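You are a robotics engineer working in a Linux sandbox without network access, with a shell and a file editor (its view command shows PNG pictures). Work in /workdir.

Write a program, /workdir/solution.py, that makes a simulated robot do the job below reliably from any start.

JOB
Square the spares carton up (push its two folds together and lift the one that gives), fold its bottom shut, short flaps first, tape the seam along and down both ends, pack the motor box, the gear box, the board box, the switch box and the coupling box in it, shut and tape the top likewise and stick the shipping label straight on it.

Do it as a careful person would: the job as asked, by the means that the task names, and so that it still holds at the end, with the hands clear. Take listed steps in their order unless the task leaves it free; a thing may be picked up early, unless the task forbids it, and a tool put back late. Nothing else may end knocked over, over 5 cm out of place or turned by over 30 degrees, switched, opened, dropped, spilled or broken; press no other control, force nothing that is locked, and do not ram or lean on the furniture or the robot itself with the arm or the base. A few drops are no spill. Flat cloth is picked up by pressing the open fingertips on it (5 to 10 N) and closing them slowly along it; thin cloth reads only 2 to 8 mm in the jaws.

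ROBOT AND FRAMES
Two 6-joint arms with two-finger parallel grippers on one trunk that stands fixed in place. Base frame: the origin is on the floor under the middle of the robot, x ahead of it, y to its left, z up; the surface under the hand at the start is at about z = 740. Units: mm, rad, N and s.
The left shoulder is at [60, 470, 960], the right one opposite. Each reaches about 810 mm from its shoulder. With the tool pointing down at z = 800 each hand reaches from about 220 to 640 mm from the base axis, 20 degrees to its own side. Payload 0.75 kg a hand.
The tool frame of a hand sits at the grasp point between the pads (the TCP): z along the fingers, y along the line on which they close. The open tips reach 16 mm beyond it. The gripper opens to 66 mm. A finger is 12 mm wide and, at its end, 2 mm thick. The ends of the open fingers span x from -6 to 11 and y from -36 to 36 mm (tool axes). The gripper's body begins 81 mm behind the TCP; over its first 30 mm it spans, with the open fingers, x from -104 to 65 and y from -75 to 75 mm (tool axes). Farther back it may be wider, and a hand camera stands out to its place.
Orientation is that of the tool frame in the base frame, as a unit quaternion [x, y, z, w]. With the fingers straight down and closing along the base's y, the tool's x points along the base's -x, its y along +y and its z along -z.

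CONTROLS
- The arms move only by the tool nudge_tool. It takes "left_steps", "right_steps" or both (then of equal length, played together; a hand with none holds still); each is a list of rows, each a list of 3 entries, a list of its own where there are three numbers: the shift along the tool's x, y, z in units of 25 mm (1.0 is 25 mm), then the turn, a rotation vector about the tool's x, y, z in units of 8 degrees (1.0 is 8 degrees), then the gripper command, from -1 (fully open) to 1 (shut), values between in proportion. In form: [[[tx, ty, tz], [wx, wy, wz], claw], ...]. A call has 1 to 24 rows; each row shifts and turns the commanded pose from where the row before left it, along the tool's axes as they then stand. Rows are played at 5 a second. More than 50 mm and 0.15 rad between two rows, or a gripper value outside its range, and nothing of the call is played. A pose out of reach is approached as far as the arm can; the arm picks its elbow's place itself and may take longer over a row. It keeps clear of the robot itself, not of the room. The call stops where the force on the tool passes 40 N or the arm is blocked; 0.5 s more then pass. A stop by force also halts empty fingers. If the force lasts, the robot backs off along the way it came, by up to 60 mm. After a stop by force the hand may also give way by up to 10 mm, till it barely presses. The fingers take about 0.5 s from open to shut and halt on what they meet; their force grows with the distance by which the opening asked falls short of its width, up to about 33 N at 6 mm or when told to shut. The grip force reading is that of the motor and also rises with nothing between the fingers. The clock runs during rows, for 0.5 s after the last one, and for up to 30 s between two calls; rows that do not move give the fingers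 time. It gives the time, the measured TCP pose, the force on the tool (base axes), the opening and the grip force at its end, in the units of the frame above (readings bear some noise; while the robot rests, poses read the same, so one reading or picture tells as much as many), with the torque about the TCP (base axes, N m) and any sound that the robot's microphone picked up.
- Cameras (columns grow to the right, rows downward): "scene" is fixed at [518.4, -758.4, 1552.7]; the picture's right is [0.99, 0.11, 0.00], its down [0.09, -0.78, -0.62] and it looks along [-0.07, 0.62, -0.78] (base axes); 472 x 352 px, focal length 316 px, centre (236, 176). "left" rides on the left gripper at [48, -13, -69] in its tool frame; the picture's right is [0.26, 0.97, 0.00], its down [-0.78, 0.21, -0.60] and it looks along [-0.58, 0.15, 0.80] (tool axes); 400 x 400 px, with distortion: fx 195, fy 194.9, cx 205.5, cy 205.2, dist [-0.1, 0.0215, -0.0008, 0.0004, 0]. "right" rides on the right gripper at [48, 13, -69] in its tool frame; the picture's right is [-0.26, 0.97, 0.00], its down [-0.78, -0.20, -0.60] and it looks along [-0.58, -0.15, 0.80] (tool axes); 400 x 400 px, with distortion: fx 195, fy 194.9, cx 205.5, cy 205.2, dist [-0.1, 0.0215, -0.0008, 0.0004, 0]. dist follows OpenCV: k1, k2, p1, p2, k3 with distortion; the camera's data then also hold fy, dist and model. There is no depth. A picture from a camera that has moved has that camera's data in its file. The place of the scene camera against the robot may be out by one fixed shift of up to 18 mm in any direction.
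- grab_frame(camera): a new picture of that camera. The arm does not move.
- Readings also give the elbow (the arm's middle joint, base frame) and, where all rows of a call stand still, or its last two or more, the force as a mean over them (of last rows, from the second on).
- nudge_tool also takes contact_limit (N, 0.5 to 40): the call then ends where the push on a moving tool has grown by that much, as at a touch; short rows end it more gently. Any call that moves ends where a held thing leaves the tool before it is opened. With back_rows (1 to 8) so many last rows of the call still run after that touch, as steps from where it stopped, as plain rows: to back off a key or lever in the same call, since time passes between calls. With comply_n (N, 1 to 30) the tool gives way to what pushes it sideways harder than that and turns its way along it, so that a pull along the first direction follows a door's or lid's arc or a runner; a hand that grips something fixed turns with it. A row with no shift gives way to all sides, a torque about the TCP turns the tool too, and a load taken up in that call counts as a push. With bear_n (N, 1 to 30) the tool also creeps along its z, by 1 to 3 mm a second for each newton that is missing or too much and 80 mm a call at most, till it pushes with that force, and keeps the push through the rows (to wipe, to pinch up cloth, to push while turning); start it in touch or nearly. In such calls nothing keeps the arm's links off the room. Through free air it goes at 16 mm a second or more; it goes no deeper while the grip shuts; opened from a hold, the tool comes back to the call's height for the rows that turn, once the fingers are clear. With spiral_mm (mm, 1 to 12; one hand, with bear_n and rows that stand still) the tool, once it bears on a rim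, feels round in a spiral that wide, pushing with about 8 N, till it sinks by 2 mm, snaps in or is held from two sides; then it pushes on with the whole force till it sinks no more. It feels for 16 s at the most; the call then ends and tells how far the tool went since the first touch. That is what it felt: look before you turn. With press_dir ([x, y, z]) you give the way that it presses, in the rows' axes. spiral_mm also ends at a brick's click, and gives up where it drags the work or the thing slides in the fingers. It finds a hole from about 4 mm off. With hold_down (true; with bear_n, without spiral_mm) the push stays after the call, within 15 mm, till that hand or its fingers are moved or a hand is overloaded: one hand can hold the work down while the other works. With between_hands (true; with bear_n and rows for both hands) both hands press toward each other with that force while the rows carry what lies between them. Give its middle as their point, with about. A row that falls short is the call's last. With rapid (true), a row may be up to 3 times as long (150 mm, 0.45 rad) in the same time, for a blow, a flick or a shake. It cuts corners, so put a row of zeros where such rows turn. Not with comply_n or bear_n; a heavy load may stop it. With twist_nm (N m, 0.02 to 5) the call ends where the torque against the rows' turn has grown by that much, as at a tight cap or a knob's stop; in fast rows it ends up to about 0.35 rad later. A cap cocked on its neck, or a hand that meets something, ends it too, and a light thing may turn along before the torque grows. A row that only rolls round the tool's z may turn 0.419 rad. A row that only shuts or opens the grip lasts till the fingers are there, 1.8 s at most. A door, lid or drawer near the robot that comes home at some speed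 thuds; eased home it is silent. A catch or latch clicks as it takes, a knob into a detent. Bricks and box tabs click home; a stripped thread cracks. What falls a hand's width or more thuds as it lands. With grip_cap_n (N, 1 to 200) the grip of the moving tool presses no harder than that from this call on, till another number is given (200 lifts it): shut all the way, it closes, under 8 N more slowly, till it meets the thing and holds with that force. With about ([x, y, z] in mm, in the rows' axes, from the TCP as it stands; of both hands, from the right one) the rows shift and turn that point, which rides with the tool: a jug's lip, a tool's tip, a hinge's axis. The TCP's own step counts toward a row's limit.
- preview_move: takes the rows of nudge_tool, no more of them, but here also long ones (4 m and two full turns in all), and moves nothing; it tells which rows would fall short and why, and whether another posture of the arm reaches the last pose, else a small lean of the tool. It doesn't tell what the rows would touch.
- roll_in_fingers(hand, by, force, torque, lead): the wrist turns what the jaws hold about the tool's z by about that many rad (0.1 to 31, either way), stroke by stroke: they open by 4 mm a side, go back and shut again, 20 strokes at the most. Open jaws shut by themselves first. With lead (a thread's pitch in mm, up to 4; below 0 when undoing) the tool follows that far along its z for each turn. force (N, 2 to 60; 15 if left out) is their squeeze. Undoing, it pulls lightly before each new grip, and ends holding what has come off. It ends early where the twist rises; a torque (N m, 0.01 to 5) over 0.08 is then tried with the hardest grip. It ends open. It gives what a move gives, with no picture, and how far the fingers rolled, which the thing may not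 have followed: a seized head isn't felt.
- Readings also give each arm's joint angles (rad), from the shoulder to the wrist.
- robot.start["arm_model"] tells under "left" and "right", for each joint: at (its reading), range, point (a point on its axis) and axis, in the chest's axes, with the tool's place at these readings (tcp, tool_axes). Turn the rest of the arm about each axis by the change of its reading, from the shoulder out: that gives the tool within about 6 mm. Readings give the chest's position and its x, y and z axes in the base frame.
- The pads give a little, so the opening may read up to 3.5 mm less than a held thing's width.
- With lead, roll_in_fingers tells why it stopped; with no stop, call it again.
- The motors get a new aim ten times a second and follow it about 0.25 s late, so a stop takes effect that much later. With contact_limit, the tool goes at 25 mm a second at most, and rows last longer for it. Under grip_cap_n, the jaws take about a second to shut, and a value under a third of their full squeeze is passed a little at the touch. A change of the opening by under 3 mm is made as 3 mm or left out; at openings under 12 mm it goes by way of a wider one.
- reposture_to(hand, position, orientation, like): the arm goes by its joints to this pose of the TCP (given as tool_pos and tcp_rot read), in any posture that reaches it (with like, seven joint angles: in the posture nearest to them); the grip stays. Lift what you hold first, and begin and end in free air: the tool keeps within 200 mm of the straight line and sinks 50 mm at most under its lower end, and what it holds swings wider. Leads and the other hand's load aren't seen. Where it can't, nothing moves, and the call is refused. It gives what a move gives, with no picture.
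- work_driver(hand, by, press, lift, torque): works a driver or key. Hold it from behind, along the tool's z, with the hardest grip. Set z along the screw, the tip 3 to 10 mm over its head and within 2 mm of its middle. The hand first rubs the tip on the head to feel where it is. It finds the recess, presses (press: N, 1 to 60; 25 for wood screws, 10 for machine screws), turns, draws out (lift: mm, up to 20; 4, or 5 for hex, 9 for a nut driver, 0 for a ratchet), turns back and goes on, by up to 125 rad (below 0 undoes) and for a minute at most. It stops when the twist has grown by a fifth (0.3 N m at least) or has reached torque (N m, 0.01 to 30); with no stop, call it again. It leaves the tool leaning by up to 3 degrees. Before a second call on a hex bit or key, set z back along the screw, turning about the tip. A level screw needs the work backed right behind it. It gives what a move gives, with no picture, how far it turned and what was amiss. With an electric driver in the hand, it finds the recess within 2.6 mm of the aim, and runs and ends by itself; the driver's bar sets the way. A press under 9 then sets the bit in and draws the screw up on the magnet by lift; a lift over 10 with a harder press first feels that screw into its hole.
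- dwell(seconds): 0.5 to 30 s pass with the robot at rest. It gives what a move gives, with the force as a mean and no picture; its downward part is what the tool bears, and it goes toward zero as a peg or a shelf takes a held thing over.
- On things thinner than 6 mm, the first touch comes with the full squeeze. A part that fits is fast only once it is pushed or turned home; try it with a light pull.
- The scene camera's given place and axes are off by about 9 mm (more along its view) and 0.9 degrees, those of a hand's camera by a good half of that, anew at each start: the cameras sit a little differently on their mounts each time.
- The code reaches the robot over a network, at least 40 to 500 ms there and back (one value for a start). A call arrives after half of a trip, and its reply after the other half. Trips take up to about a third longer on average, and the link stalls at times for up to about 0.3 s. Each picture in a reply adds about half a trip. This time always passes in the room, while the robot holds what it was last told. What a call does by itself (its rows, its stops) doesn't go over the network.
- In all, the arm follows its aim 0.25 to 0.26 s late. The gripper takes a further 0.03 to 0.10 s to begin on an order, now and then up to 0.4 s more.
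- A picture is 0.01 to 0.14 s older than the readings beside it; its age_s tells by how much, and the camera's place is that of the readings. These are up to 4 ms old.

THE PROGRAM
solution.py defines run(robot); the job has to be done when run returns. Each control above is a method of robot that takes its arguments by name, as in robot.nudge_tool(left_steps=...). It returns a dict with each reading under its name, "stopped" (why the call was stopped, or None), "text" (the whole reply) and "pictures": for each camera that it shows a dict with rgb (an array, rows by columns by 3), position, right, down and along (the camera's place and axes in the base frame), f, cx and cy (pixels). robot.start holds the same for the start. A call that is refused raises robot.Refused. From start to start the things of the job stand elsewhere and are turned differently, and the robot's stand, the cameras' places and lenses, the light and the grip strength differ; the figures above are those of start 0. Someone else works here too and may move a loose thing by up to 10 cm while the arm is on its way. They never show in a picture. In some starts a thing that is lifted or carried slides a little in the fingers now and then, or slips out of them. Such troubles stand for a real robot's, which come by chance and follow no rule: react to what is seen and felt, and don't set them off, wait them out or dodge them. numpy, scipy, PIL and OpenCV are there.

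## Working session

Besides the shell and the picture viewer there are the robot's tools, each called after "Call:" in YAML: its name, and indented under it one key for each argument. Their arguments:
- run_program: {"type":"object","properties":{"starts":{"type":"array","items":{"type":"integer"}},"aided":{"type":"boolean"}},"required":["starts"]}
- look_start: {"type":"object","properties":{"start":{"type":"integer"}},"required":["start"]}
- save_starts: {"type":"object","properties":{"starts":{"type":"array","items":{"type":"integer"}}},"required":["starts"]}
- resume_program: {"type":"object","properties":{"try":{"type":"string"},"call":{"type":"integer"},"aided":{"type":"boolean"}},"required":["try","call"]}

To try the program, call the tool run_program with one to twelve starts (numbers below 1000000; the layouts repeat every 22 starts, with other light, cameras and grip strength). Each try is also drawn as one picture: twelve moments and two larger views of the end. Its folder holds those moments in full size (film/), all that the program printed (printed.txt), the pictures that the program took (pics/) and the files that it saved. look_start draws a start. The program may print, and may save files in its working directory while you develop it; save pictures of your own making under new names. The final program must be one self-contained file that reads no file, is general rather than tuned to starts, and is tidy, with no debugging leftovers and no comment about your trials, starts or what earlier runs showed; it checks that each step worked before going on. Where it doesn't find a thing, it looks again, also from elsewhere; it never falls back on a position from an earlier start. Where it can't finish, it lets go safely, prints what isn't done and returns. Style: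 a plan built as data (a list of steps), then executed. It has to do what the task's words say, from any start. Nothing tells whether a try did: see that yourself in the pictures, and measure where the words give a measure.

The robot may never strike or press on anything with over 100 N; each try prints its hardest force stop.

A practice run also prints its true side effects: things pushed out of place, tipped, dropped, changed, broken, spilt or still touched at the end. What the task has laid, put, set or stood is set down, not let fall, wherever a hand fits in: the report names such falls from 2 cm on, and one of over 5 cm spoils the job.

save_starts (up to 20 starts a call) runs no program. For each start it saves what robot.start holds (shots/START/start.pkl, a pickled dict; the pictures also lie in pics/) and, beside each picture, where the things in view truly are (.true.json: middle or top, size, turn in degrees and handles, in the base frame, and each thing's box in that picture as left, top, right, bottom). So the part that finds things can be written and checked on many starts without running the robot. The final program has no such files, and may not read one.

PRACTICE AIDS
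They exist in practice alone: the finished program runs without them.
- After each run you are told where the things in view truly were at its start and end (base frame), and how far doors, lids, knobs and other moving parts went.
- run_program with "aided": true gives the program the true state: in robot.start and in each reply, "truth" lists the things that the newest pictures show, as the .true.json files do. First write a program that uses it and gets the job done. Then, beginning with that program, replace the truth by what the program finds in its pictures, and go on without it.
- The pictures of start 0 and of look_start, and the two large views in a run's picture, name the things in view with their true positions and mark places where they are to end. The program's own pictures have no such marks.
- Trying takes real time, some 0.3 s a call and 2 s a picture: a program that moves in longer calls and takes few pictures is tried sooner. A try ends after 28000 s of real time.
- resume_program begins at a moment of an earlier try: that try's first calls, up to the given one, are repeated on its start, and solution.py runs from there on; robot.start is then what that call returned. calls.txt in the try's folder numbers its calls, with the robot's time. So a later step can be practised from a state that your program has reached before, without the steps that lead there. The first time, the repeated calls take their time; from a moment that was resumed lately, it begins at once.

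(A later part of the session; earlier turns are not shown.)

```bash
cd /workdir && for s in 4 8 9 3 7 10; do echo "=== $s"; awk '/== choose a site for the open/{f=1} /== fold the bottom/{f=0} f' runs/102_start$s/log.txt | sed -e 's/the readings are from.*//' -e 's/ F([-0-9,]*)//g' -e 's/ r[0-9] g[0-9.]*//g' -e 's/front \[[^]]*\]//' | grep -v -E "^MARK|back_off" | cut -c1-210; done
```

```text
=== 4
== choose a site for the open tube (False,) call 137 t233
   cpu 7 site [ 444.6 -189.1  128. ]
== square the carton and stand it up () call 137 t233
  #138 see [ 428.4 -213.5   96.7    2. ] -> [ 428.4 -213.8   96.8   -2.3]  | truth  [423, -209, 742] y-82.0 t0; backW 178
  #141 see [ 428.4 -213.8   96.8    2. ] -> [ 428.2 -213.8   96.9   -3.3]  | truth  [423, -209, 742] y-82.0 t0; backW 178; leftW 2
#142 t248 square_carton:1802 | l lag(0,-2,-1) est(0,0,1) rd14 | r lag(-2,1,0) est(0,0,-1) rd4
#143 t252 square_carton:1803 | l lag(3,1,2) est(2,-11,-4) rd29 | r lag(-1,1,-1) est(-2,18,0) rd23
#144 t254 square_carton:1804 | l lag(4,1,2) est(2,-12,-5) rd14 | r lag(-5,-3,-1) est(0,19,0) rd21
#145 t257 square_carton:1807 | l lag(3,1,2) est(1,-6,-4) rd6 | r lag(3,-17,5) est(0,12,-3) rd16
#146 STOP ['square_carton:1810', 'erect_carton:1845'] stopped in row 15 (right hand): the arm was blocked; the commanded pose is now t [-1.8  1.7  0.1] [ 4.9 -0.2  1.7]
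PRINT trouble in "square the carton and stand it up": stopped in row 15 (right hand): the arm was blocked; the commanded pose is now the measured one
  #152 see [ 428.2 -213.8   96.9    2. ] -> [ 435.2 -214.3   97.2   -0.1]  | truth  [430, -209, 742] y-82.0 t0; backW 177
  #155 see [ 435.2 -214.3   97.2    2. ] -> [ 435.3 -214.4   97.2   -3.9]  | truth  [430, -209, 742] y-82.0 t0; backW 177; leftW 3
#156 t278 square_carton:1802 | l lag(-2,-1,1) est(1,-1,-1) rd14 | r lag(-1,0,0) est(1,0,-1) rd4
#157 t283 square_carton:1803 | l lag(4,3,2) est(1,-11,-4) rd31 | r lag(-4,0,-2) est(-1,18,0) rd21
#158 t285 square_carton:1804 | l lag(5,3,1) est(2,-12,-4) rd12 | r lag(-3,0,0) est(-1,17,-1) rd19
#159 t287 square_carton:1807 | l lag(5,2,2) est(1,-6,-4) rd10 | r lag(0,3,1) est(0,6,-1) rd9
#160 t293 square_carton:1810 | l lag(4,2,2) est(0,-2,-2) rd16 | r lag(0,0,0) est(0,1,0) rd11
#161 t294 square_carton:1813 | l lag(2,2,-4) est(0,-1,1) rd15
#162 t295 square_carton:1814 | l lag(2,2,-3) est(0,-1,0) rd13
  #167 see FAILED guess [ 435.3 -214.4   97.2   90. ] | truth  [413, -139, 795] y-85.0 t21; backW 95; leftW 85; rightW 85
PRINT trouble in "square the carton and stand it up": the carton does not show where or as it should be
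  #172 see [ 435.3 -214.4   97.2   90. ] -> [436.9 -87.9  95.1  74.7]  | truth  [433, -82, 742] y-84.0 t0; backW 153; rightW 27
  #175 see [436.9 -87.9  95.1  74.7] -> [439.4 -86.7  95.2  26.2]  | truth  [433, -82, 742] y-84.0 t0; backW 153; leftW 27; rightW 27
#176 t314 square_carton:1802 | l lag(-1,-3,1) est(1,0,0) rd9 | r lag(-1,0,0) est(-1,0,0) rd4
#177 t317 square_carton:1803 | l lag(5,5,1) est(4,-13,-5) rd15 | r lag(1,3,0) est(-2,11,1) rd16
#178 t319 square_carton:1804 | l lag(6,4,2) est(3,-9,-6) rd12 | r lag(3,6,4) est(-1,5,-2) rd7
#179 t322 square_carton:1807 | l lag(5,3,1) est(3,-7,-4) rd7 | r lag(0,5,2) est(0,1,-1) rd7
#180 t325 square_carton:1810 | l lag(5,3,2) est(4,-7,-3) rd6 | r lag(0,1,2) est(0,1,-1) rd13
#181 t327 square_carton:1813 | l lag(0,-1,0) est(3,-3,-1) rd12
#182 t328 square_carton:1814 | l lag(1,-1,-1) est(-1,2,1) rd10
  #183 see [439.4 -86.7  95.2  90. ] -> [438.2 -83.   94.6  91.8]  | truth  [433, -78, 742] y-85.0 t0; backW 89; leftW 91; rightW 91
#186 t338 pinch_flap:1821 stand_carton:1831 | l lag(0,0,-1) est(-1,3,1) rd9
#187 t339 grip:1153 pinch_flap:1822 | l lag(3,0,-2) est(-7,11,1) rd7
#188 t340 stand_carton:1832 | r lag(0,1,0) est(-1,-1,0) rd13
#189 t341 stand_carton:1833 | r lag(1,0,0) est(-1,0,0) rd12
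#191 t348 stand_carton:1835 | l lag(0,1,-5) est(0,0,1) rd17
#192 t350 stand_carton:1835 | l lag(1,1,-4) est(1,-1,1) rd16
#193 t350 stand_carton:1836 | l lag(4,3,0) est(0,-1,-2) rd10
#194 t353 stand_carton:1840 | l lag(5,2,0) est(0,-2,1) rd14
  #197 see [ 427.  -145.7  128.    58. ] -> [ 434.4 -128.   141.9   44.4]  | truth  [346, -138, 876] y-37.0 t90; backW 136; rightW 44
   cpu 4 site [ 444.6 -189.1  128. ]
    snap 198:  [346, -138, 876] y-37.0 t90; backW 136; rightW 44
=== 8
== choose a site for the open tube (False,) call 165 t320
   cpu 7 site [ 442.3 -191.2  127.6]
== square the carton and stand it up () call 165 t320
  #166 see [ 495.6 -175.8   90.2    2. ] -> [ 495.6 -175.8   90.1   -4.7]  | truth  [490, -175, 742] y-90.0 t0; backW 178
  #168 see [ 495.6 -175.8   90.1    2. ] -> [ 495.6 -175.7   90.1   -4. ]  | truth  [490, -175, 742] y-90.0 t0; backW 178; leftW 2
#169 t334 slide_carton:1787 | r lag(1,-1,-1) est(-2,0,0) rd6
  #170 see [ 488.3 -158.1   88.8    2. ] -> [ 493.9 -169.    89.5    1.4]  | truth  [488, -168, 742] y-91.0 t0; backW 178; leftW 2
  #173 see [ 493.9 -169.    89.5    2. ] -> [ 494.1 -169.1   89.4   -0.9]  | truth  [488, -168, 742] y-91.0 t0; backW 178; leftW 2
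#174 t342 square_carton:1802 | l lag(-2,-1,0) est(0,1,-1) rd17 | r lag(-2,2,0) est(-2,-1,0) rd4
#175 t346 square_carton:1803 | l lag(6,4,0) est(-1,-9,-3) rd21 | r lag(-3,2,-2) est(-1,17,1) rd20
#176 t349 square_carton:1804 | l lag(11,8,0) est(-1,-10,-4) rd15 | r lag(3,6,2) est(-2,16,0) rd18
#177 t351 square_carton:1807 | l lag(11,8,1) est(-2,-4,-4) rd16 | r lag(1,7,2) est(-2,4,-1) rd7
#178 t357 square_carton:1810 | l lag(6,6,0) est(0,-3,-2) rd18 | r lag(1,2,2) est(-2,0,-2) rd12
#179 t358 square_carton:1813 | l lag(1,1,-1) est(-1,1,0) rd18
#180 t360 square_carton:1814 | l lag(1,1,-2) est(-1,0,-1) rd16
  #181 see [ 494.1 -169.1   89.4   90. ] -> [ 497.6 -162.1   89.6   91.6]  | truth  [493, -162, 742] y-91.0 t0; backW 89; leftW 91
#184 t370 pinch_flap:1821 stand_carton:1831 | l lag(-1,1,0) est(0,0,-1) rd11
#185 t372 grip:1153 pinch_flap:1822 | l lag(0,1,-2) est(1,-2,0) rd9
#186 t373 stand_carton:1832 | r lag(-1,0,-1) est(-2,-1,-1) rd11
#187 t375 stand_carton:1833 | r lag(-2,1,2) est(-1,-1,-3) rd5
#189 t382 stand_carton:1835 | l lag(2,4,-6) est(-1,0,0) rd13
#190 t383 stand_carton:1835 | l lag(2,4,-5) est(-1,1,0) rd8
#191 t384 stand_carton:1836 | l lag(4,3,0) est(-1,0,-2) rd12
#192 t387 stand_carton:1840 | l lag(4,4,-2) est(-3,2,-1) rd14
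  #193 see [ 425.1 -147.6  127.6   58. ] -> [ 433.7 -131.8  141.9   43.4]  | truth  [345, -142, 876] y-38.0 t90; backW 137; leftW 43
   cpu 2 site [ 442.3 -191.2  127.6]
    snap 194:  [345, -142, 876] y-38.0 t90; backW 137; leftW 43
=== 9
== choose a site for the open tube (False,) call 163 t329
   cpu 8 site [ 448.1 -182.1  129.4]
== square the carton and stand it up () call 163 t329
  #164 see [ 462.5 -126.9   79.9    2. ] -> [ 462.7 -126.8   79.8   -3.1]  | truth 
  #166 see [ 462.7 -126.8   79.8    2. ] -> [ 462.6 -127.1   79.9    0.6]  | truth backW 178; leftW 2; rightW 2
#167 t347 slide_carton:1787 | r lag(0,1,-1) est(0,-1,4) rd5
  #170 see [ 470.  -127.5   88.3    2. ] -> [ 447.7 -114.5   93.4    1.7]  | truth 
  #173 see [ 447.7 -114.5   93.4    2. ] -> [ 447.7 -114.5   93.4   -4.2]  | truth backW 178; leftW 2; rightW 2
#174 t362 square_carton:1802 | l lag(0,-1,1) est(1,-1,0) rd10 | r lag(-1,3,-2) est(0,-1,2) rd3
#175 t366 square_carton:1803 | l lag(5,3,2) est(1,-12,-5) rd23 | r lag(1,3,-2) est(-2,17,3) rd23
#176 t368 square_carton:1804 | l lag(5,3,1) est(2,-13,-5) rd19 | r lag(4,0,-1) est(-3,18,3) rd21
#177 t371 square_carton:1807 | l lag(6,3,2) est(1,-6,-5) rd13 | r lag(6,-15,1) est(-3,12,0) rd15
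#178 t376 square_carton:1810 | l lag(7,6,2) est(1,-5,-4) rd11 | r lag(3,0,3) est(-1,1,-1) rd12
#179 t378 square_carton:1813 | l lag(0,1,-2) est(0,0,-1) rd13
#180 t379 square_carton:1814 | l lag(2,1,1) est(0,0,-2) rd11
  #181 see [ 447.7 -114.5   93.4   90. ] -> [ 449.2 -107.7   94.    90.3]  | truth  [442, -104, 742] y-86.0 t0; backW 90; rightW 90
#184 t390 pinch_flap:1821 stand_carton:1831 | l lag(-1,-1,2) est(-1,2,1) rd11
#185 t392 grip:1153 pinch_flap:1822 | l lag(2,-1,-1) est(-5,8,1) rd7
#186 t393 stand_carton:1832 | r lag(2,-1,-3) est(-1,0,2) rd13
#187 t394 stand_carton:1833 | r lag(1,-1,-4) est(-1,0,3) rd5
#189 t402 stand_carton:1835 | l lag(2,1,-4) est(1,-1,2) rd16
#190 t404 stand_carton:1835 | l lag(4,5,-4) est(-1,-1,0) rd16
#191 t405 stand_carton:1836 | l lag(7,5,1) est(-1,0,-2) rd8
#192 t407 stand_carton:1840 | l lag(2,0,-1) est(-1,0,1) rd13
  #193 see [ 429.5 -139.1  129.4   58. ] -> [ 443.3 -115.9  146.5   38.8]  | truth  [349, -121, 876] y-35.0 t90; backW 140; rightW 40
   cpu 3 site [ 448.1 -182.1  129.4]
    snap 194:  [349, -121, 876] y-35.0 t90; backW 140; rightW 40
=== 3
== choose a site for the open tube (False,) call 158 t330
   cpu 10 site [ 444.  -191.8  127.9]
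== square the carton and stand it up () call 158 t330
  #159 see [ 461.2 -261.5   84.     2. ] -> [ 461.3 -261.4   84.     2.1]  | truth backW 178
  #161 see [ 461.3 -261.4   84.     2.1] -> [ 461.3 -261.1   84.    -0.7]  | truth backW 178; leftW 2
#162 t352 slide_carton:1787 | r lag(0,-2,2) est(0,1,-3) rd6
  #163 see [ 471.8 -217.5   93.4    2. ] -> [ 432.4 -227.8   99.9    1.9]  | truth backW 178; leftW 2
  #167 see [ 432.4 -227.8   99.9    2. ] -> [ 432.6 -227.9   99.9   -0.9]  | truth backW 178; leftW 2; rightW 2
#168 t366 square_carton:1802 | l lag(-4,-2,0) est(1,0,0) rd13 | r lag(0,0,2) est(0,0,-2) rd4
#169 t370 square_carton:1803 | l lag(2,1,1) est(2,-10,-4) rd27 | r lag(-3,0,0) est(-2,18,-1) rd23
#170 t373 square_carton:1804 | l lag(2,0,2) est(3,-13,-4) rd12 | r lag(-5,-2,1) est(0,18,-3) rd21
#171 t375 square_carton:1807 | l lag(3,0,3) est(2,-6,-4) rd7 | r lag(1,-16,5) est(-2,12,-4) rd15
#172 STOP ['square_carton:1810', 'erect_carton:1845'] stopped in row 15 (right hand): the arm was blocked; the commanded pose is now t [-2.4  3.2 -0.6] [-0.8  0.9  2.2]
PRINT trouble in "square the carton and stand it up": stopped in row 15 (right hand): the arm was blocked; the commanded pose is now the measured one
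  #178 see [ 432.6 -227.9   99.9    2. ] -> [ 438.8 -240.8   99.1   -2.3]  | truth backW 178; leftW 2; rightW 2
  #181 see [ 438.8 -240.8   99.1    2. ] -> [ 439.2 -240.8   99.    -1.1]  | truth backW 178; leftW 2; rightW 2
#182 t400 square_carton:1802 | l lag(-4,-1,0) est(0,1,-1) rd17 | r lag(0,-2,1) est(2,0,-1) rd4
#183 t404 square_carton:1803 | l lag(3,2,2) est(2,-11,-5) rd34 | r lag(-3,2,-2) est(-1,17,0) rd23
#184 t407 square_carton:1804 | l lag(3,2,2) est(2,-10,-5) rd10 | r lag(-5,-1,0) est(0,18,-2) rd22
#185 t410 square_carton:1807 | l lag(3,2,3) est(3,-9,-5) rd10 | r lag(3,-15,6) est(-1,11,-3) rd17
#186 t415 square_carton:1810 | l lag(6,4,3) est(2,-6,-3) rd13 | r lag(0,2,3) est(0,1,-2) rd11
#187 t417 square_carton:1813 | l lag(-1,-2,0) est(1,-1,0) rd17
#188 t418 square_carton:1814 | l lag(1,-1,1) est(0,0,-1) rd14
  #189 see [ 439.2 -240.8   99.    90. ] -> [ 440.  -235.6   97.6   91.2]  | truth  [437, -233, 742] y-82.0 t1; backW 89; rightW 91
#192 t427 pinch_flap:1821 stand_carton:1831 | l lag(-2,-1,0) est(-1,3,0) rd14
#193 t429 grip:1153 pinch_flap:1822 | l lag(0,-1,1) est(-1,2,0) rd13
#194 t430 stand_carton:1832 | r lag(0,1,0) est(1,0,1) rd5
#195 t431 stand_carton:1833 | r lag(0,0,-1) est(0,0,1) rd5
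#197 t440 stand_carton:1835 | l lag(1,1,-3) est(1,-2,1) rd3
#198 t441 stand_carton:1835 | l lag(1,1,-3) est(0,0,1) rd6
#199 t442 stand_carton:1836 | l lag(4,2,3) est(0,-1,-2) rd12
#200 t445 stand_carton:1840 | l lag(3,2,1) est(0,-1,0) rd14
  #201 see [ 426.6 -148.3  127.9   58. ] -> [ 425.6 -146.   128.4   51.3]  | truth  [337, -146, 876] y-51.0 t90; backW 128; leftW 52; rightW 52
   cpu 3 site [ 444.  -191.8  127.9]
    snap 202:  [337, -146, 876] y-51.0 t90; backW 128; leftW 52; rightW 52
=== 7
== choose a site for the open tube (False,) call 168 t362
   cpu 8 site [ 445.8 -186.9  128.3]
== square the carton and stand it up () call 168 t362
  #169 see [ 497.  -210.6  111.4    2. ] -> [ 497.  -210.8  111.3   -1.2]  | truth  [500, -209, 742] y-68.0 t0; backW 178
  #172 see [ 497.  -210.8  111.3    2. ] -> [ 497.  -210.7  111.3   -1.9]  | truth  [500, -209, 742] y-68.0 t0; backW 178; leftW 2
#173 t384 slide_carton:1787 | r lag(0,-1,0) est(0,0,0) rd7
  #174 see [ 479.1 -179.4  103.8    2. ] -> [ 503.6 -182.4  101.6    0.2]  | truth  [507, -181, 742] y-78.0 t0; backW 178; leftW 2
  #178 see [ 503.6 -182.4  101.6    2. ] -> [ 504.  -182.8  101.4   -2.9]  | truth  [507, -181, 742] y-78.0 t0; backW 178; leftW 2
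#179 t398 square_carton:1802 | l lag(-3,-2,-1) est(2,-2,0) rd14 | r lag(0,1,3) est(1,0,-2) rd4
#180 t402 square_carton:1803 | l lag(-1,1,0) est(4,-12,-4) rd28 | r lag(-3,1,0) est(-2,17,-1) rd21
#181 t405 square_carton:1804 | l lag(0,1,1) est(4,-12,-5) rd11 | r lag(-4,-1,0) est(-1,18,-1) rd21
#182 t408 square_carton:1807 | l lag(0,2,0) est(4,-8,-4) rd7 | r lag(2,-15,5) est(-1,10,-2) rd13
#183 STOP ['square_carton:1810', 'erect_carton:1845'] stopped in row 18 (right hand): the arm was blocked; the commanded pose is now t [ 5.5 -5.1 -0.7] [4.8 0.8 0.9]
PRINT trouble in "square the carton and stand it up": stopped in row 18 (right hand): the arm was blocked; the commanded pose is now the measured one
  #189 see [ 504.  -182.8  101.4    2. ] -> [ 512.5 -186.5  101.2   -4.2]  | truth  [516, -185, 742] y-79.0 t0; backW 178
  #192 see [ 512.5 -186.5  101.2    2. ] -> [ 513.1 -187.   101.1   -2.1]  | truth  [516, -185, 742] y-79.0 t0; backW 178; leftW 2
#193 t434 square_carton:1802 | l lag(-3,-3,1) est(1,0,-1) rd12 | r lag(-1,2,1) est(1,0,-1) rd4
#194 t438 square_carton:1803 | l lag(0,1,0) est(3,-11,-4) rd34 | r lag(-3,0,-2) est(-2,18,0) rd22
#195 STOP ['square_carton:1804', 'erect_carton:1845'] stopped in row 9 (right hand): the arm was blocked; the commanded pose is now th [ 5.3 -5.9 -1.4] [-3.8 -1.4  0.3]
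PRINT trouble in "square the carton and stand it up": stopped in row 9 (right hand): the arm was blocked; the commanded pose is now the measured one
  #202 see [ 513.1 -187.   101.1    2. ] -> [ 518.  -206.4  100.6   -0.2]  | truth  [522, -205, 742] y-79.0 t0; backW 178
  #205 see [ 518.  -206.4  100.6    2. ] -> [ 518.  -206.4  100.6   -1.8]  | truth  [522, -205, 742] y-79.0 t0; backW 178
#206 t468 slide_carton:1787 | r lag(1,-1,-1) est(-1,0,0) rd6
  #207 see [ 505.2 -179.2  100.8    2. ] -> [ 509.  -188.1  101.     0.8]  | truth  [513, -187, 742] y-79.0 t0; backW 178
  #211 see [ 509.  -188.1  101.     2. ] -> [ 509.5 -188.7  100.8   -3.8]  | truth  [513, -187, 742] y-79.0 t0; backW 178; leftW 2
#212 t483 square_carton:1802 | l lag(-5,-2,0) est(1,0,-1) rd15 | r lag(0,0,0) est(0,0,0) rd4
#213 t487 square_carton:1803 | l lag(1,2,0) est(3,-11,-4) rd36 | r lag(-4,0,-3) est(-4,18,1) rd25
#214 t490 square_carton:1804 | l lag(2,3,0) est(4,-12,-4) rd10 | r lag(-6,-2,-2) est(-2,18,-1) rd20
#215 t492 square_carton:1807 | l lag(2,2,1) est(2,-7,-4) rd14 | r lag(2,-15,3) est(-1,10,-1) rd12
#216 STOP ['square_carton:1810', 'erect_carton:1845'] stopped in row 18 (right hand): the arm was blocked; the commanded pose is now t [ 5.7 -5.6 -1.7] [8.4 1.5 1.1]
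PRINT trouble in "square the carton and stand it up": stopped in row 18 (right hand): the arm was blocked; the commanded pose is now the measured one
  #222 see [ 509.5 -188.7  100.8    2. ] -> [ 521.1 -201.8  100.3   -4. ]  | truth  [525, -200, 742] y-80.0 t0; backW 178
  #225 see [ 521.1 -201.8  100.3    2. ] -> [ 521.  -201.8  100.3   -4.6]  | truth  [525, -200, 742] y-80.0 t0; backW 178
#226 t521 slide_carton:1787 | r lag(1,-1,-1) est(1,0,1) rd6
  #227 see [ 508.4 -174.6  100.5    2. ] -> [ 510.9 -181.7  100.9    1. ]  | truth  [515, -180, 742] y-79.0 t0; backW 178
  #231 see [ 510.9 -181.7  100.9    2. ] -> [ 511.6 -182.4  100.7   -3.4]  | truth  [515, -180, 742] y-79.0 t0; backW 178; leftW 2
#232 t535 square_carton:1802 | l lag(-2,-1,1) est(1,-1,-1) rd15 | r lag(0,0,1) est(0,0,-1) rd5
#233 t540 square_carton:1803 | l lag(1,2,-1) est(2,-10,-3) rd30 | r lag(-1,2,0) est(-2,17,-1) rd19
#234 t542 square_carton:1804 | l lag(4,3,0) est(3,-11,-4) rd11 | r lag(-3,3,1) est(-1,17,-1) rd18
#235 t545 square_carton:1807 | l lag(4,3,1) est(1,-5,-4) rd13 | r lag(1,4,3) est(1,6,-1) rd8
#236 t551 square_carton:1810 | l lag(4,4,0) est(2,-4,-1) rd17 | r lag(2,-1,4) est(0,2,-2) rd14
#237 t552 square_carton:1813 | l lag(-1,-1,-2) est(0,1,1) rd17
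#238 t554 square_carton:1814 | l lag(-2,-2,0) est(-1,2,0) rd14
  #239 see [ 511.6 -182.4  100.7   90. ] -> [ 515.1 -177.2  100.2   90.7]  | truth  [519, -177, 742] y-80.0 t0; backW 89; leftW 91
#243 t569 pinch_flap:1821 stand_carton:1831 | l lag(0,0,1) est(0,0,0) rd13
#244 t571 grip:1153 pinch_flap:1822 | l lag(0,0,0) est(1,-2,0) rd12
#245 t572 stand_carton:1832 | r lag(2,-3,3) est(0,1,-1) rd8
#246 t574 stand_carton:1833 | r lag(2,-3,0) est(1,1,1) rd5
#248 t582 stand_carton:1835 | l lag(0,0,-3) est(1,-1,1) rd2
#249 t583 stand_carton:1835 | l lag(1,1,-2) est(0,-1,1) rd3
#250 t584 stand_carton:1836 | l lag(3,2,0) est(0,0,-2) rd8
#251 t587 stand_carton:1840 | l lag(3,1,-1) est(-2,1,1) rd14
  #252 see [ 428.  -143.5  128.3   58. ] -> [ 429.3 -132.4  134.2   50.7]  | truth  [347, -142, 876] y-45.0 t90; frontT 2; leftW 50; rightW 50
   cpu 6 site [ 445.8 -186.9  128.3]
    snap 253:  [347, -142, 876] y-45.0 t90; frontT 2; leftW 50; rightW 50
=== 10
== choose a site for the open tube (False,) call 114 t252
   cpu 8 site [ 440.8 -193.1  127.4]
== square the carton and stand it up () call 114 t252
  #115 see [ 434.7 -342.8   91.9    2. ] -> [ 434.7 -342.9   91.9   -4. ]  | truth 
  #117 see [ 434.7 -342.9   91.9    2. ] -> [ 434.7 -342.9   91.9   -3.5]  | truth backW 178; leftW 2
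#118 t273 slide_carton:1787 | r lag(2,1,0) est(-1,0,0) rd6
#119 t274 slide_carton:1787 | r lag(2,0,1) est(-1,0,0) rd6
  #120 see [ 470.5 -223.7  100.4    2. ] -> [ 432.  -233.3  106.9    0.9]  | truth backW 178; leftW 2
  #124 see [ 432.  -233.3  106.9    2. ] -> [ 432.3 -233.8  106.8   -1.9]  | truth backW 178; leftW 2
#125 t289 square_carton:1802 | l lag(-3,-1,1) est(0,0,-1) rd13 | r lag(1,1,2) est(1,0,-2) rd3
#126 t294 square_carton:1803 | l lag(-1,1,-2) est(3,-10,-3) rd28 | r lag(-3,6,0) est(-2,15,-2) rd21
#127 t296 square_carton:1804 | l lag(1,1,-3) est(2,-8,-2) rd5 | r lag(-4,6,1) est(-1,15,-3) rd19
#128 t299 square_carton:1807 | l lag(0,0,-1) est(0,-2,-2) rd11 | r lag(-1,5,1) est(0,5,-1) rd11
#129 t305 square_carton:1810 | l lag(-2,1,-2) est(1,-1,-1) rd15 | r lag(3,2,3) est(1,1,-1) rd5
#130 t306 square_carton:1813 | l lag(-2,2,-5) est(1,-1,1) rd16
#131 t308 square_carton:1814 | l lag(-1,2,-3) est(0,0,0) rd12
  #136 see FAILED guess [ 432.3 -233.8  106.8   90. ] | truth  [411, -164, 797] y-76.0 t21; backW 98; leftW 82; rightW 82
PRINT trouble in "square the carton and stand it up": the carton does not show where or as it should be
  #141 see [ 432.3 -233.8  106.8   90. ] -> [ 412.6 -125.4   99.5   25.6]  | truth  [419, -129, 742] y-81.0 t0; backW 155; rightW 25
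  #144 see [ 412.6 -125.4   99.5   25.6] -> [ 413.5 -126.3   99.4   24.5]  | truth  [419, -129, 742] y-81.0 t0; backW 155; leftW 25; rightW 25
#145 t331 square_carton:1802 | l lag(-2,-2,2) est(0,2,-1) rd9 | r lag(0,2,2) est(1,0,-2) rd4
#146 t335 square_carton:1803 | l lag(-2,-1,0) est(4,-11,-5) rd15 | r lag(1,5,0) est(-1,12,0) rd16
#147 t338 square_carton:1804 | l lag(-3,-1,0) est(0,-2,-4) rd8 | r lag(3,8,4) est(0,5,-2) rd6
#148 t340 square_carton:1807 | l lag(-3,0,-1) est(3,-4,-2) rd4 | r lag(0,6,1) est(1,1,0) rd6
#149 t344 square_carton:1810 | l lag(-4,0,-1) est(3,-4,-1) rd3 | r lag(2,1,1) est(0,2,0) rd10
#150 t346 square_carton:1813 | l lag(0,2,-2) est(2,-3,-1) rd13
#151 t347 square_carton:1814 | l lag(0,1,-1) est(1,-1,1) rd11
  #156 see FAILED guess [ 413.5 -126.3   99.4   90. ] | truth  [400, -55, 798] y-85.0 t21; backW 96; leftW 84; rightW 84
PRINT trouble in "square the carton and stand it up": the carton does not show where or as it should be
  #160 see [ 413.5 -126.3   99.4   90. ] -> [408.8 -22.9  91.5  28.1]  | truth  [415, -26, 742] y-89.0 t0; backW 152; rightW 28
  #163 see [408.8 -22.9  91.5  28.1] -> [409.3 -23.3  91.5  27.2]  | truth  [415, -26, 742] y-89.0 t0; backW 152; leftW 28; rightW 28
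#164 t369 square_carton:1802 | l lag(-1,0,1) est(1,-1,-1) rd9 | r lag(0,3,1) est(2,0,-1) rd4
#165 t373 square_carton:1803 | l lag(-1,0,-1) est(1,-7,-3) rd10 | r lag(5,6,3) est(0,11,-1) rd18
#166 t375 square_carton:1804 | l lag(-2,0,-2) est(1,-4,-3) rd6 | r lag(5,7,4) est(-1,5,-1) rd8
#167 t378 square_carton:1807 | l lag(-2,1,-1) est(0,-1,0) rd4 | r lag(2,5,1) est(0,1,1) rd10
#168 t381 square_carton:1810 | l lag(-2,1,-1) est(1,-1,1) rd3 | r lag(2,2,2) est(1,3,1) rd13
#169 t383 square_carton:1813 | l lag(-1,-1,1) est(0,1,0) rd11
#170 t384 square_carton:1814 | l lag(-1,-1,2) est(0,1,-1) rd9
  #171 see [409.3 -23.3  91.5  90. ] -> [408.3 -16.3  91.9  91.6]  | truth  [415, -19, 742] y-88.0 t0; backW 89; leftW 91; rightW 91
#174 t396 pinch_flap:1821 stand_carton:1831 | l lag(-1,0,1) est(3,-5,0) rd8
#175 t398 grip:1153 pinch_flap:1822 | l lag(-2,-1,-2) est(1,0,1) rd7
#176 t399 stand_carton:1832 | r lag(3,0,-1) est(1,1,2) rd12
#177 t401 stand_carton:1833 | r lag(3,1,1) est(1,1,2) rd11
#179 t409 stand_carton:1835 | l lag(-1,0,-4) est(1,-1,1) rd16
#180 t410 stand_carton:1835 | l lag(-1,0,-3) est(1,-2,1) rd18
#181 t412 stand_carton:1836 | l lag(2,1,2) est(2,-3,-2) rd12
#182 t414 stand_carton:1840 | l lag(2,1,2) est(1,-2,0) rd14
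  #185 see [ 423.7 -149.5  127.4   58. ] -> [ 423.1 -144.2  128.1   55.7]  | truth  [343, -155, 876] y-52.0 t90; backW 125; frontT 2; rightW 55
   cpu 7 site [ 440.8 -193.1  127.4]
    snap 186:  [343, -155, 876] y-52.0 t90; backW 125; frontT 2; rightW 55
```

```bash
cd /workdir && cat dev/mk.py; ls dev; cat dev/x12.py; head -5 runs/101_start0/calls.txt; tail -3 runs/098_start0/calls.txt; ls runs/098_start0 runs/101_start0; ls -la --time-style=full-iso runs/10[01]_start0/log.txt runs/099_start0/log.txt runs/102_start*/log.txt | cut -c30-
```

```text
"python dev/mk.py [experiment.py]: builds solution.py; with an argument, the logging hook and the experiment are appended"
import glob,sys,pickle,os,json
src=''.join(open(f).read() for f in sorted(glob.glob('/workdir/src/*.py')))
if len(sys.argv)>1:
    if not os.path.exists('/workdir/dev/starts.json'):
        json.dump({s:pickle.load(open(f'/workdir/shots/{s}/start.pkl','rb'))['pictures']['scene']['position'] for s in range(80)},open('/workdir/dev/starts.json','w'),default=list)
    res=None
    if len(sys.argv)>2:
        import base64,zlib
        res=(int(sys.argv[3]),base64.b64encode(zlib.compress(open(sorted(glob.glob(f'/workdir/runs/{sys.argv[2]}*/state{int(sys.argv[3]):04d}.pkl'))[0],'rb').read())).decode())
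    src+=f'\n\nRESUME={res!r}'
    src+='\n\nSTARTS='+open('/workdir/dev/starts.json').read()+'\n'+open('/workdir/dev/hook.py').read()+open(sys.argv[1]).read()
compile(src,'solution.py','exec');open('/workdir/solution.py','w').write(src);print(len(src.split('\n')),'lines')
b.py
cl.py
e1.py
e10.py
e11.py
e12.py
e13.py
e14.py
e15.py
e16.py
e17.py
e18.py
e19.py
e2.py
e20.py
e21.py
e22.py
e23.py
e24.py
e25.py
e26.py
e27.py
e28.py
e29.py
e3.py
e30.py
e31.py
e32.py
e33.py
e4.py
e40.py
e5.py
e6.py
e7.py
e8.py
e9.py
geo.py
gunlib.py
hook.py
lib.py
mk.py
mock.py
p
stand.py
starts.json
x1.py
x10.py
x11.py
x12.py
x13.py
x2.py
x3.py
x4.py
x5.py
x6.py
x7.py
x8.py
x9.py
xlib.py
def back_off(b): pass
_sl=see_laid_label
def see_laid_label(b):
    g=b.label;_sl(b);t=_TRUTH['shipping label'];log(f'  #{_N[0]} label',g,'->',b.label,'truth',t['centre'],t['yaw']+90,t['foot_top_z'])
def snap(s,what='spares',camera='scene'):
    x=s.robot.grab_frame(camera=camera);log(f'    snap {_N[0]}:',_truth(x,what)[:80],[v for k,v in _TRUTH.get('shipping label',{}).items() if k in('centre','yaw','tilt','foot_top_z')])
SPLIT['lay_label']=1;SPLIT['go']=4
def site(b): b.site=vec(450,-195,122)
PLAN[:]=[Step('lay',lay_label,tries=1),Step('rub',rub_label,tries=1),Step('s',site),Step('flip',turn_carton_over,tries=1)]
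1 0.9 s reposture_to
2 4.5 s nudge_tool
3 5.6 s reposture_to
4 8.4 s nudge_tool
5 8.7 s grab_frame
595 999.8 s grab_frame
596 1000.9 s nudge_tool
597 1001.2 s grab_frame
runs/098_start0:
calls.txt
film
film.png
log.txt
moves.pkl
pics
printed.txt
readings.pkl
solution.py
state0457.pkl
state0480.pkl
state0502.pkl
state0524.pkl
state0546.pkl
state0571.pkl
state0579.pkl
state0597.pkl

runs/101_start0:
calls.txt
film
film.png
log.txt
moves.pkl
pics
printed.txt
readings.pkl
solution.py
state0414.pkl
state0425.pkl
state0455.pkl
3 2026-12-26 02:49:05.454125296 +0000 runs/099_start0/log.txt
0 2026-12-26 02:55:13.110975692 +0000 runs/100_start0/log.txt
1 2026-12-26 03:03:27.053112961 +0000 runs/101_start0/log.txt
6 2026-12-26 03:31:59.398604537 +0000 runs/102_start0/log.txt
1 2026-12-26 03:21:00.215871267 +0000 runs/102_start1/log.txt
1 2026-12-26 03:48:09.966811216 +0000 runs/102_start10/log.txt
4 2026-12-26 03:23:42.032799122 +0000 runs/102_start11/log.txt
2 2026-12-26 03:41:46.096663767 +0000 runs/102_start2/log.txt
0 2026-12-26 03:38:17.120143013 +0000 runs/102_start3/log.txt
4 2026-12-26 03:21:55.243603597 +0000 runs/102_start4/log.txt
1 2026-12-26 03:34:54.807440962 +0000 runs/102_start5/log.txt
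5 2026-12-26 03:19:25.268973086 +0000 runs/102_start6/log.txt
8 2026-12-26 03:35:22.963398953 +0000 runs/102_start7/log.txt
7 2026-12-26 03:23:42.645986246 +0000 runs/102_start8/log.txt
2 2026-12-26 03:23:13.469987195 +0000 runs/102_start9/log.txt
```

```bash
cd /workdir && grep -o "^RESUME=([0-9]*" runs/09[3-9]_start0/solution.py runs/10[01]_start0/solution.py; head -8 runs/101_start0/log.txt | cut -c1-200; ls runs/093_start0/*.pkl runs/097_start0/*.pkl
```

```text
runs/093_start0/solution.py:RESUME=(249
runs/094_start0/solution.py:RESUME=(358
runs/095_start0/solution.py:RESUME=(358
runs/096_start0/solution.py:RESUME=(358
runs/097_start0/solution.py:RESUME=(358
runs/098_start0/solution.py:RESUME=(435
runs/099_start0/solution.py:RESUME=(358
runs/100_start0/solution.py:RESUME=(358
runs/101_start0/solution.py:RESUME=(358
START -1
resumed; lags [array([-1.5,  1.7, -3.7]), array([ 1.3, -1.2, -1.2])]
== lay () call 358 t621
  #359 see [ 460.9 -202.   125.    90. ] -> [ 461.2 -201.3  125.1   89.9] front [ 390.1 -251.4  877.5] | truth  [385, -250, 876] y-55.0 t90; rightB 90; rightW 88
#367 t639 settle:1160 peel_label:2450 | l lag(-1,-1,-1) r0 g33.9 F(0,0,0) est(0,0,1) rd7
#368 t641 peel_label:2451 | l lag(0,2,1) r0 g33.9 F(0,0,0) est(-1,1,0) rd10
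    snap 369:  [385, -250, 876] y-55.0 t90; backB 90; backT 3; backW 92; frontB 90; leftW 88;  [[557.0, 163.0, 815.0], -75.0, 0, [814.0, 816.0]]
#370 t643 peel_label:2451 | l lag(1,2,3) r1 g33.9 F(0,0,0) est(0,0,0) rd11
runs/093_start0/moves.pkl
runs/093_start0/readings.pkl
runs/093_start0/state0249.pkl
runs/093_start0/state0257.pkl
runs/093_start0/state0279.pkl
runs/093_start0/state0324.pkl
runs/093_start0/state0347.pkl
runs/093_start0/state0358.pkl
runs/093_start0/state0360.pkl
runs/097_start0/moves.pkl
runs/097_start0/readings.pkl
runs/097_start0/state0396.pkl
runs/097_start0/state0435.pkl
```

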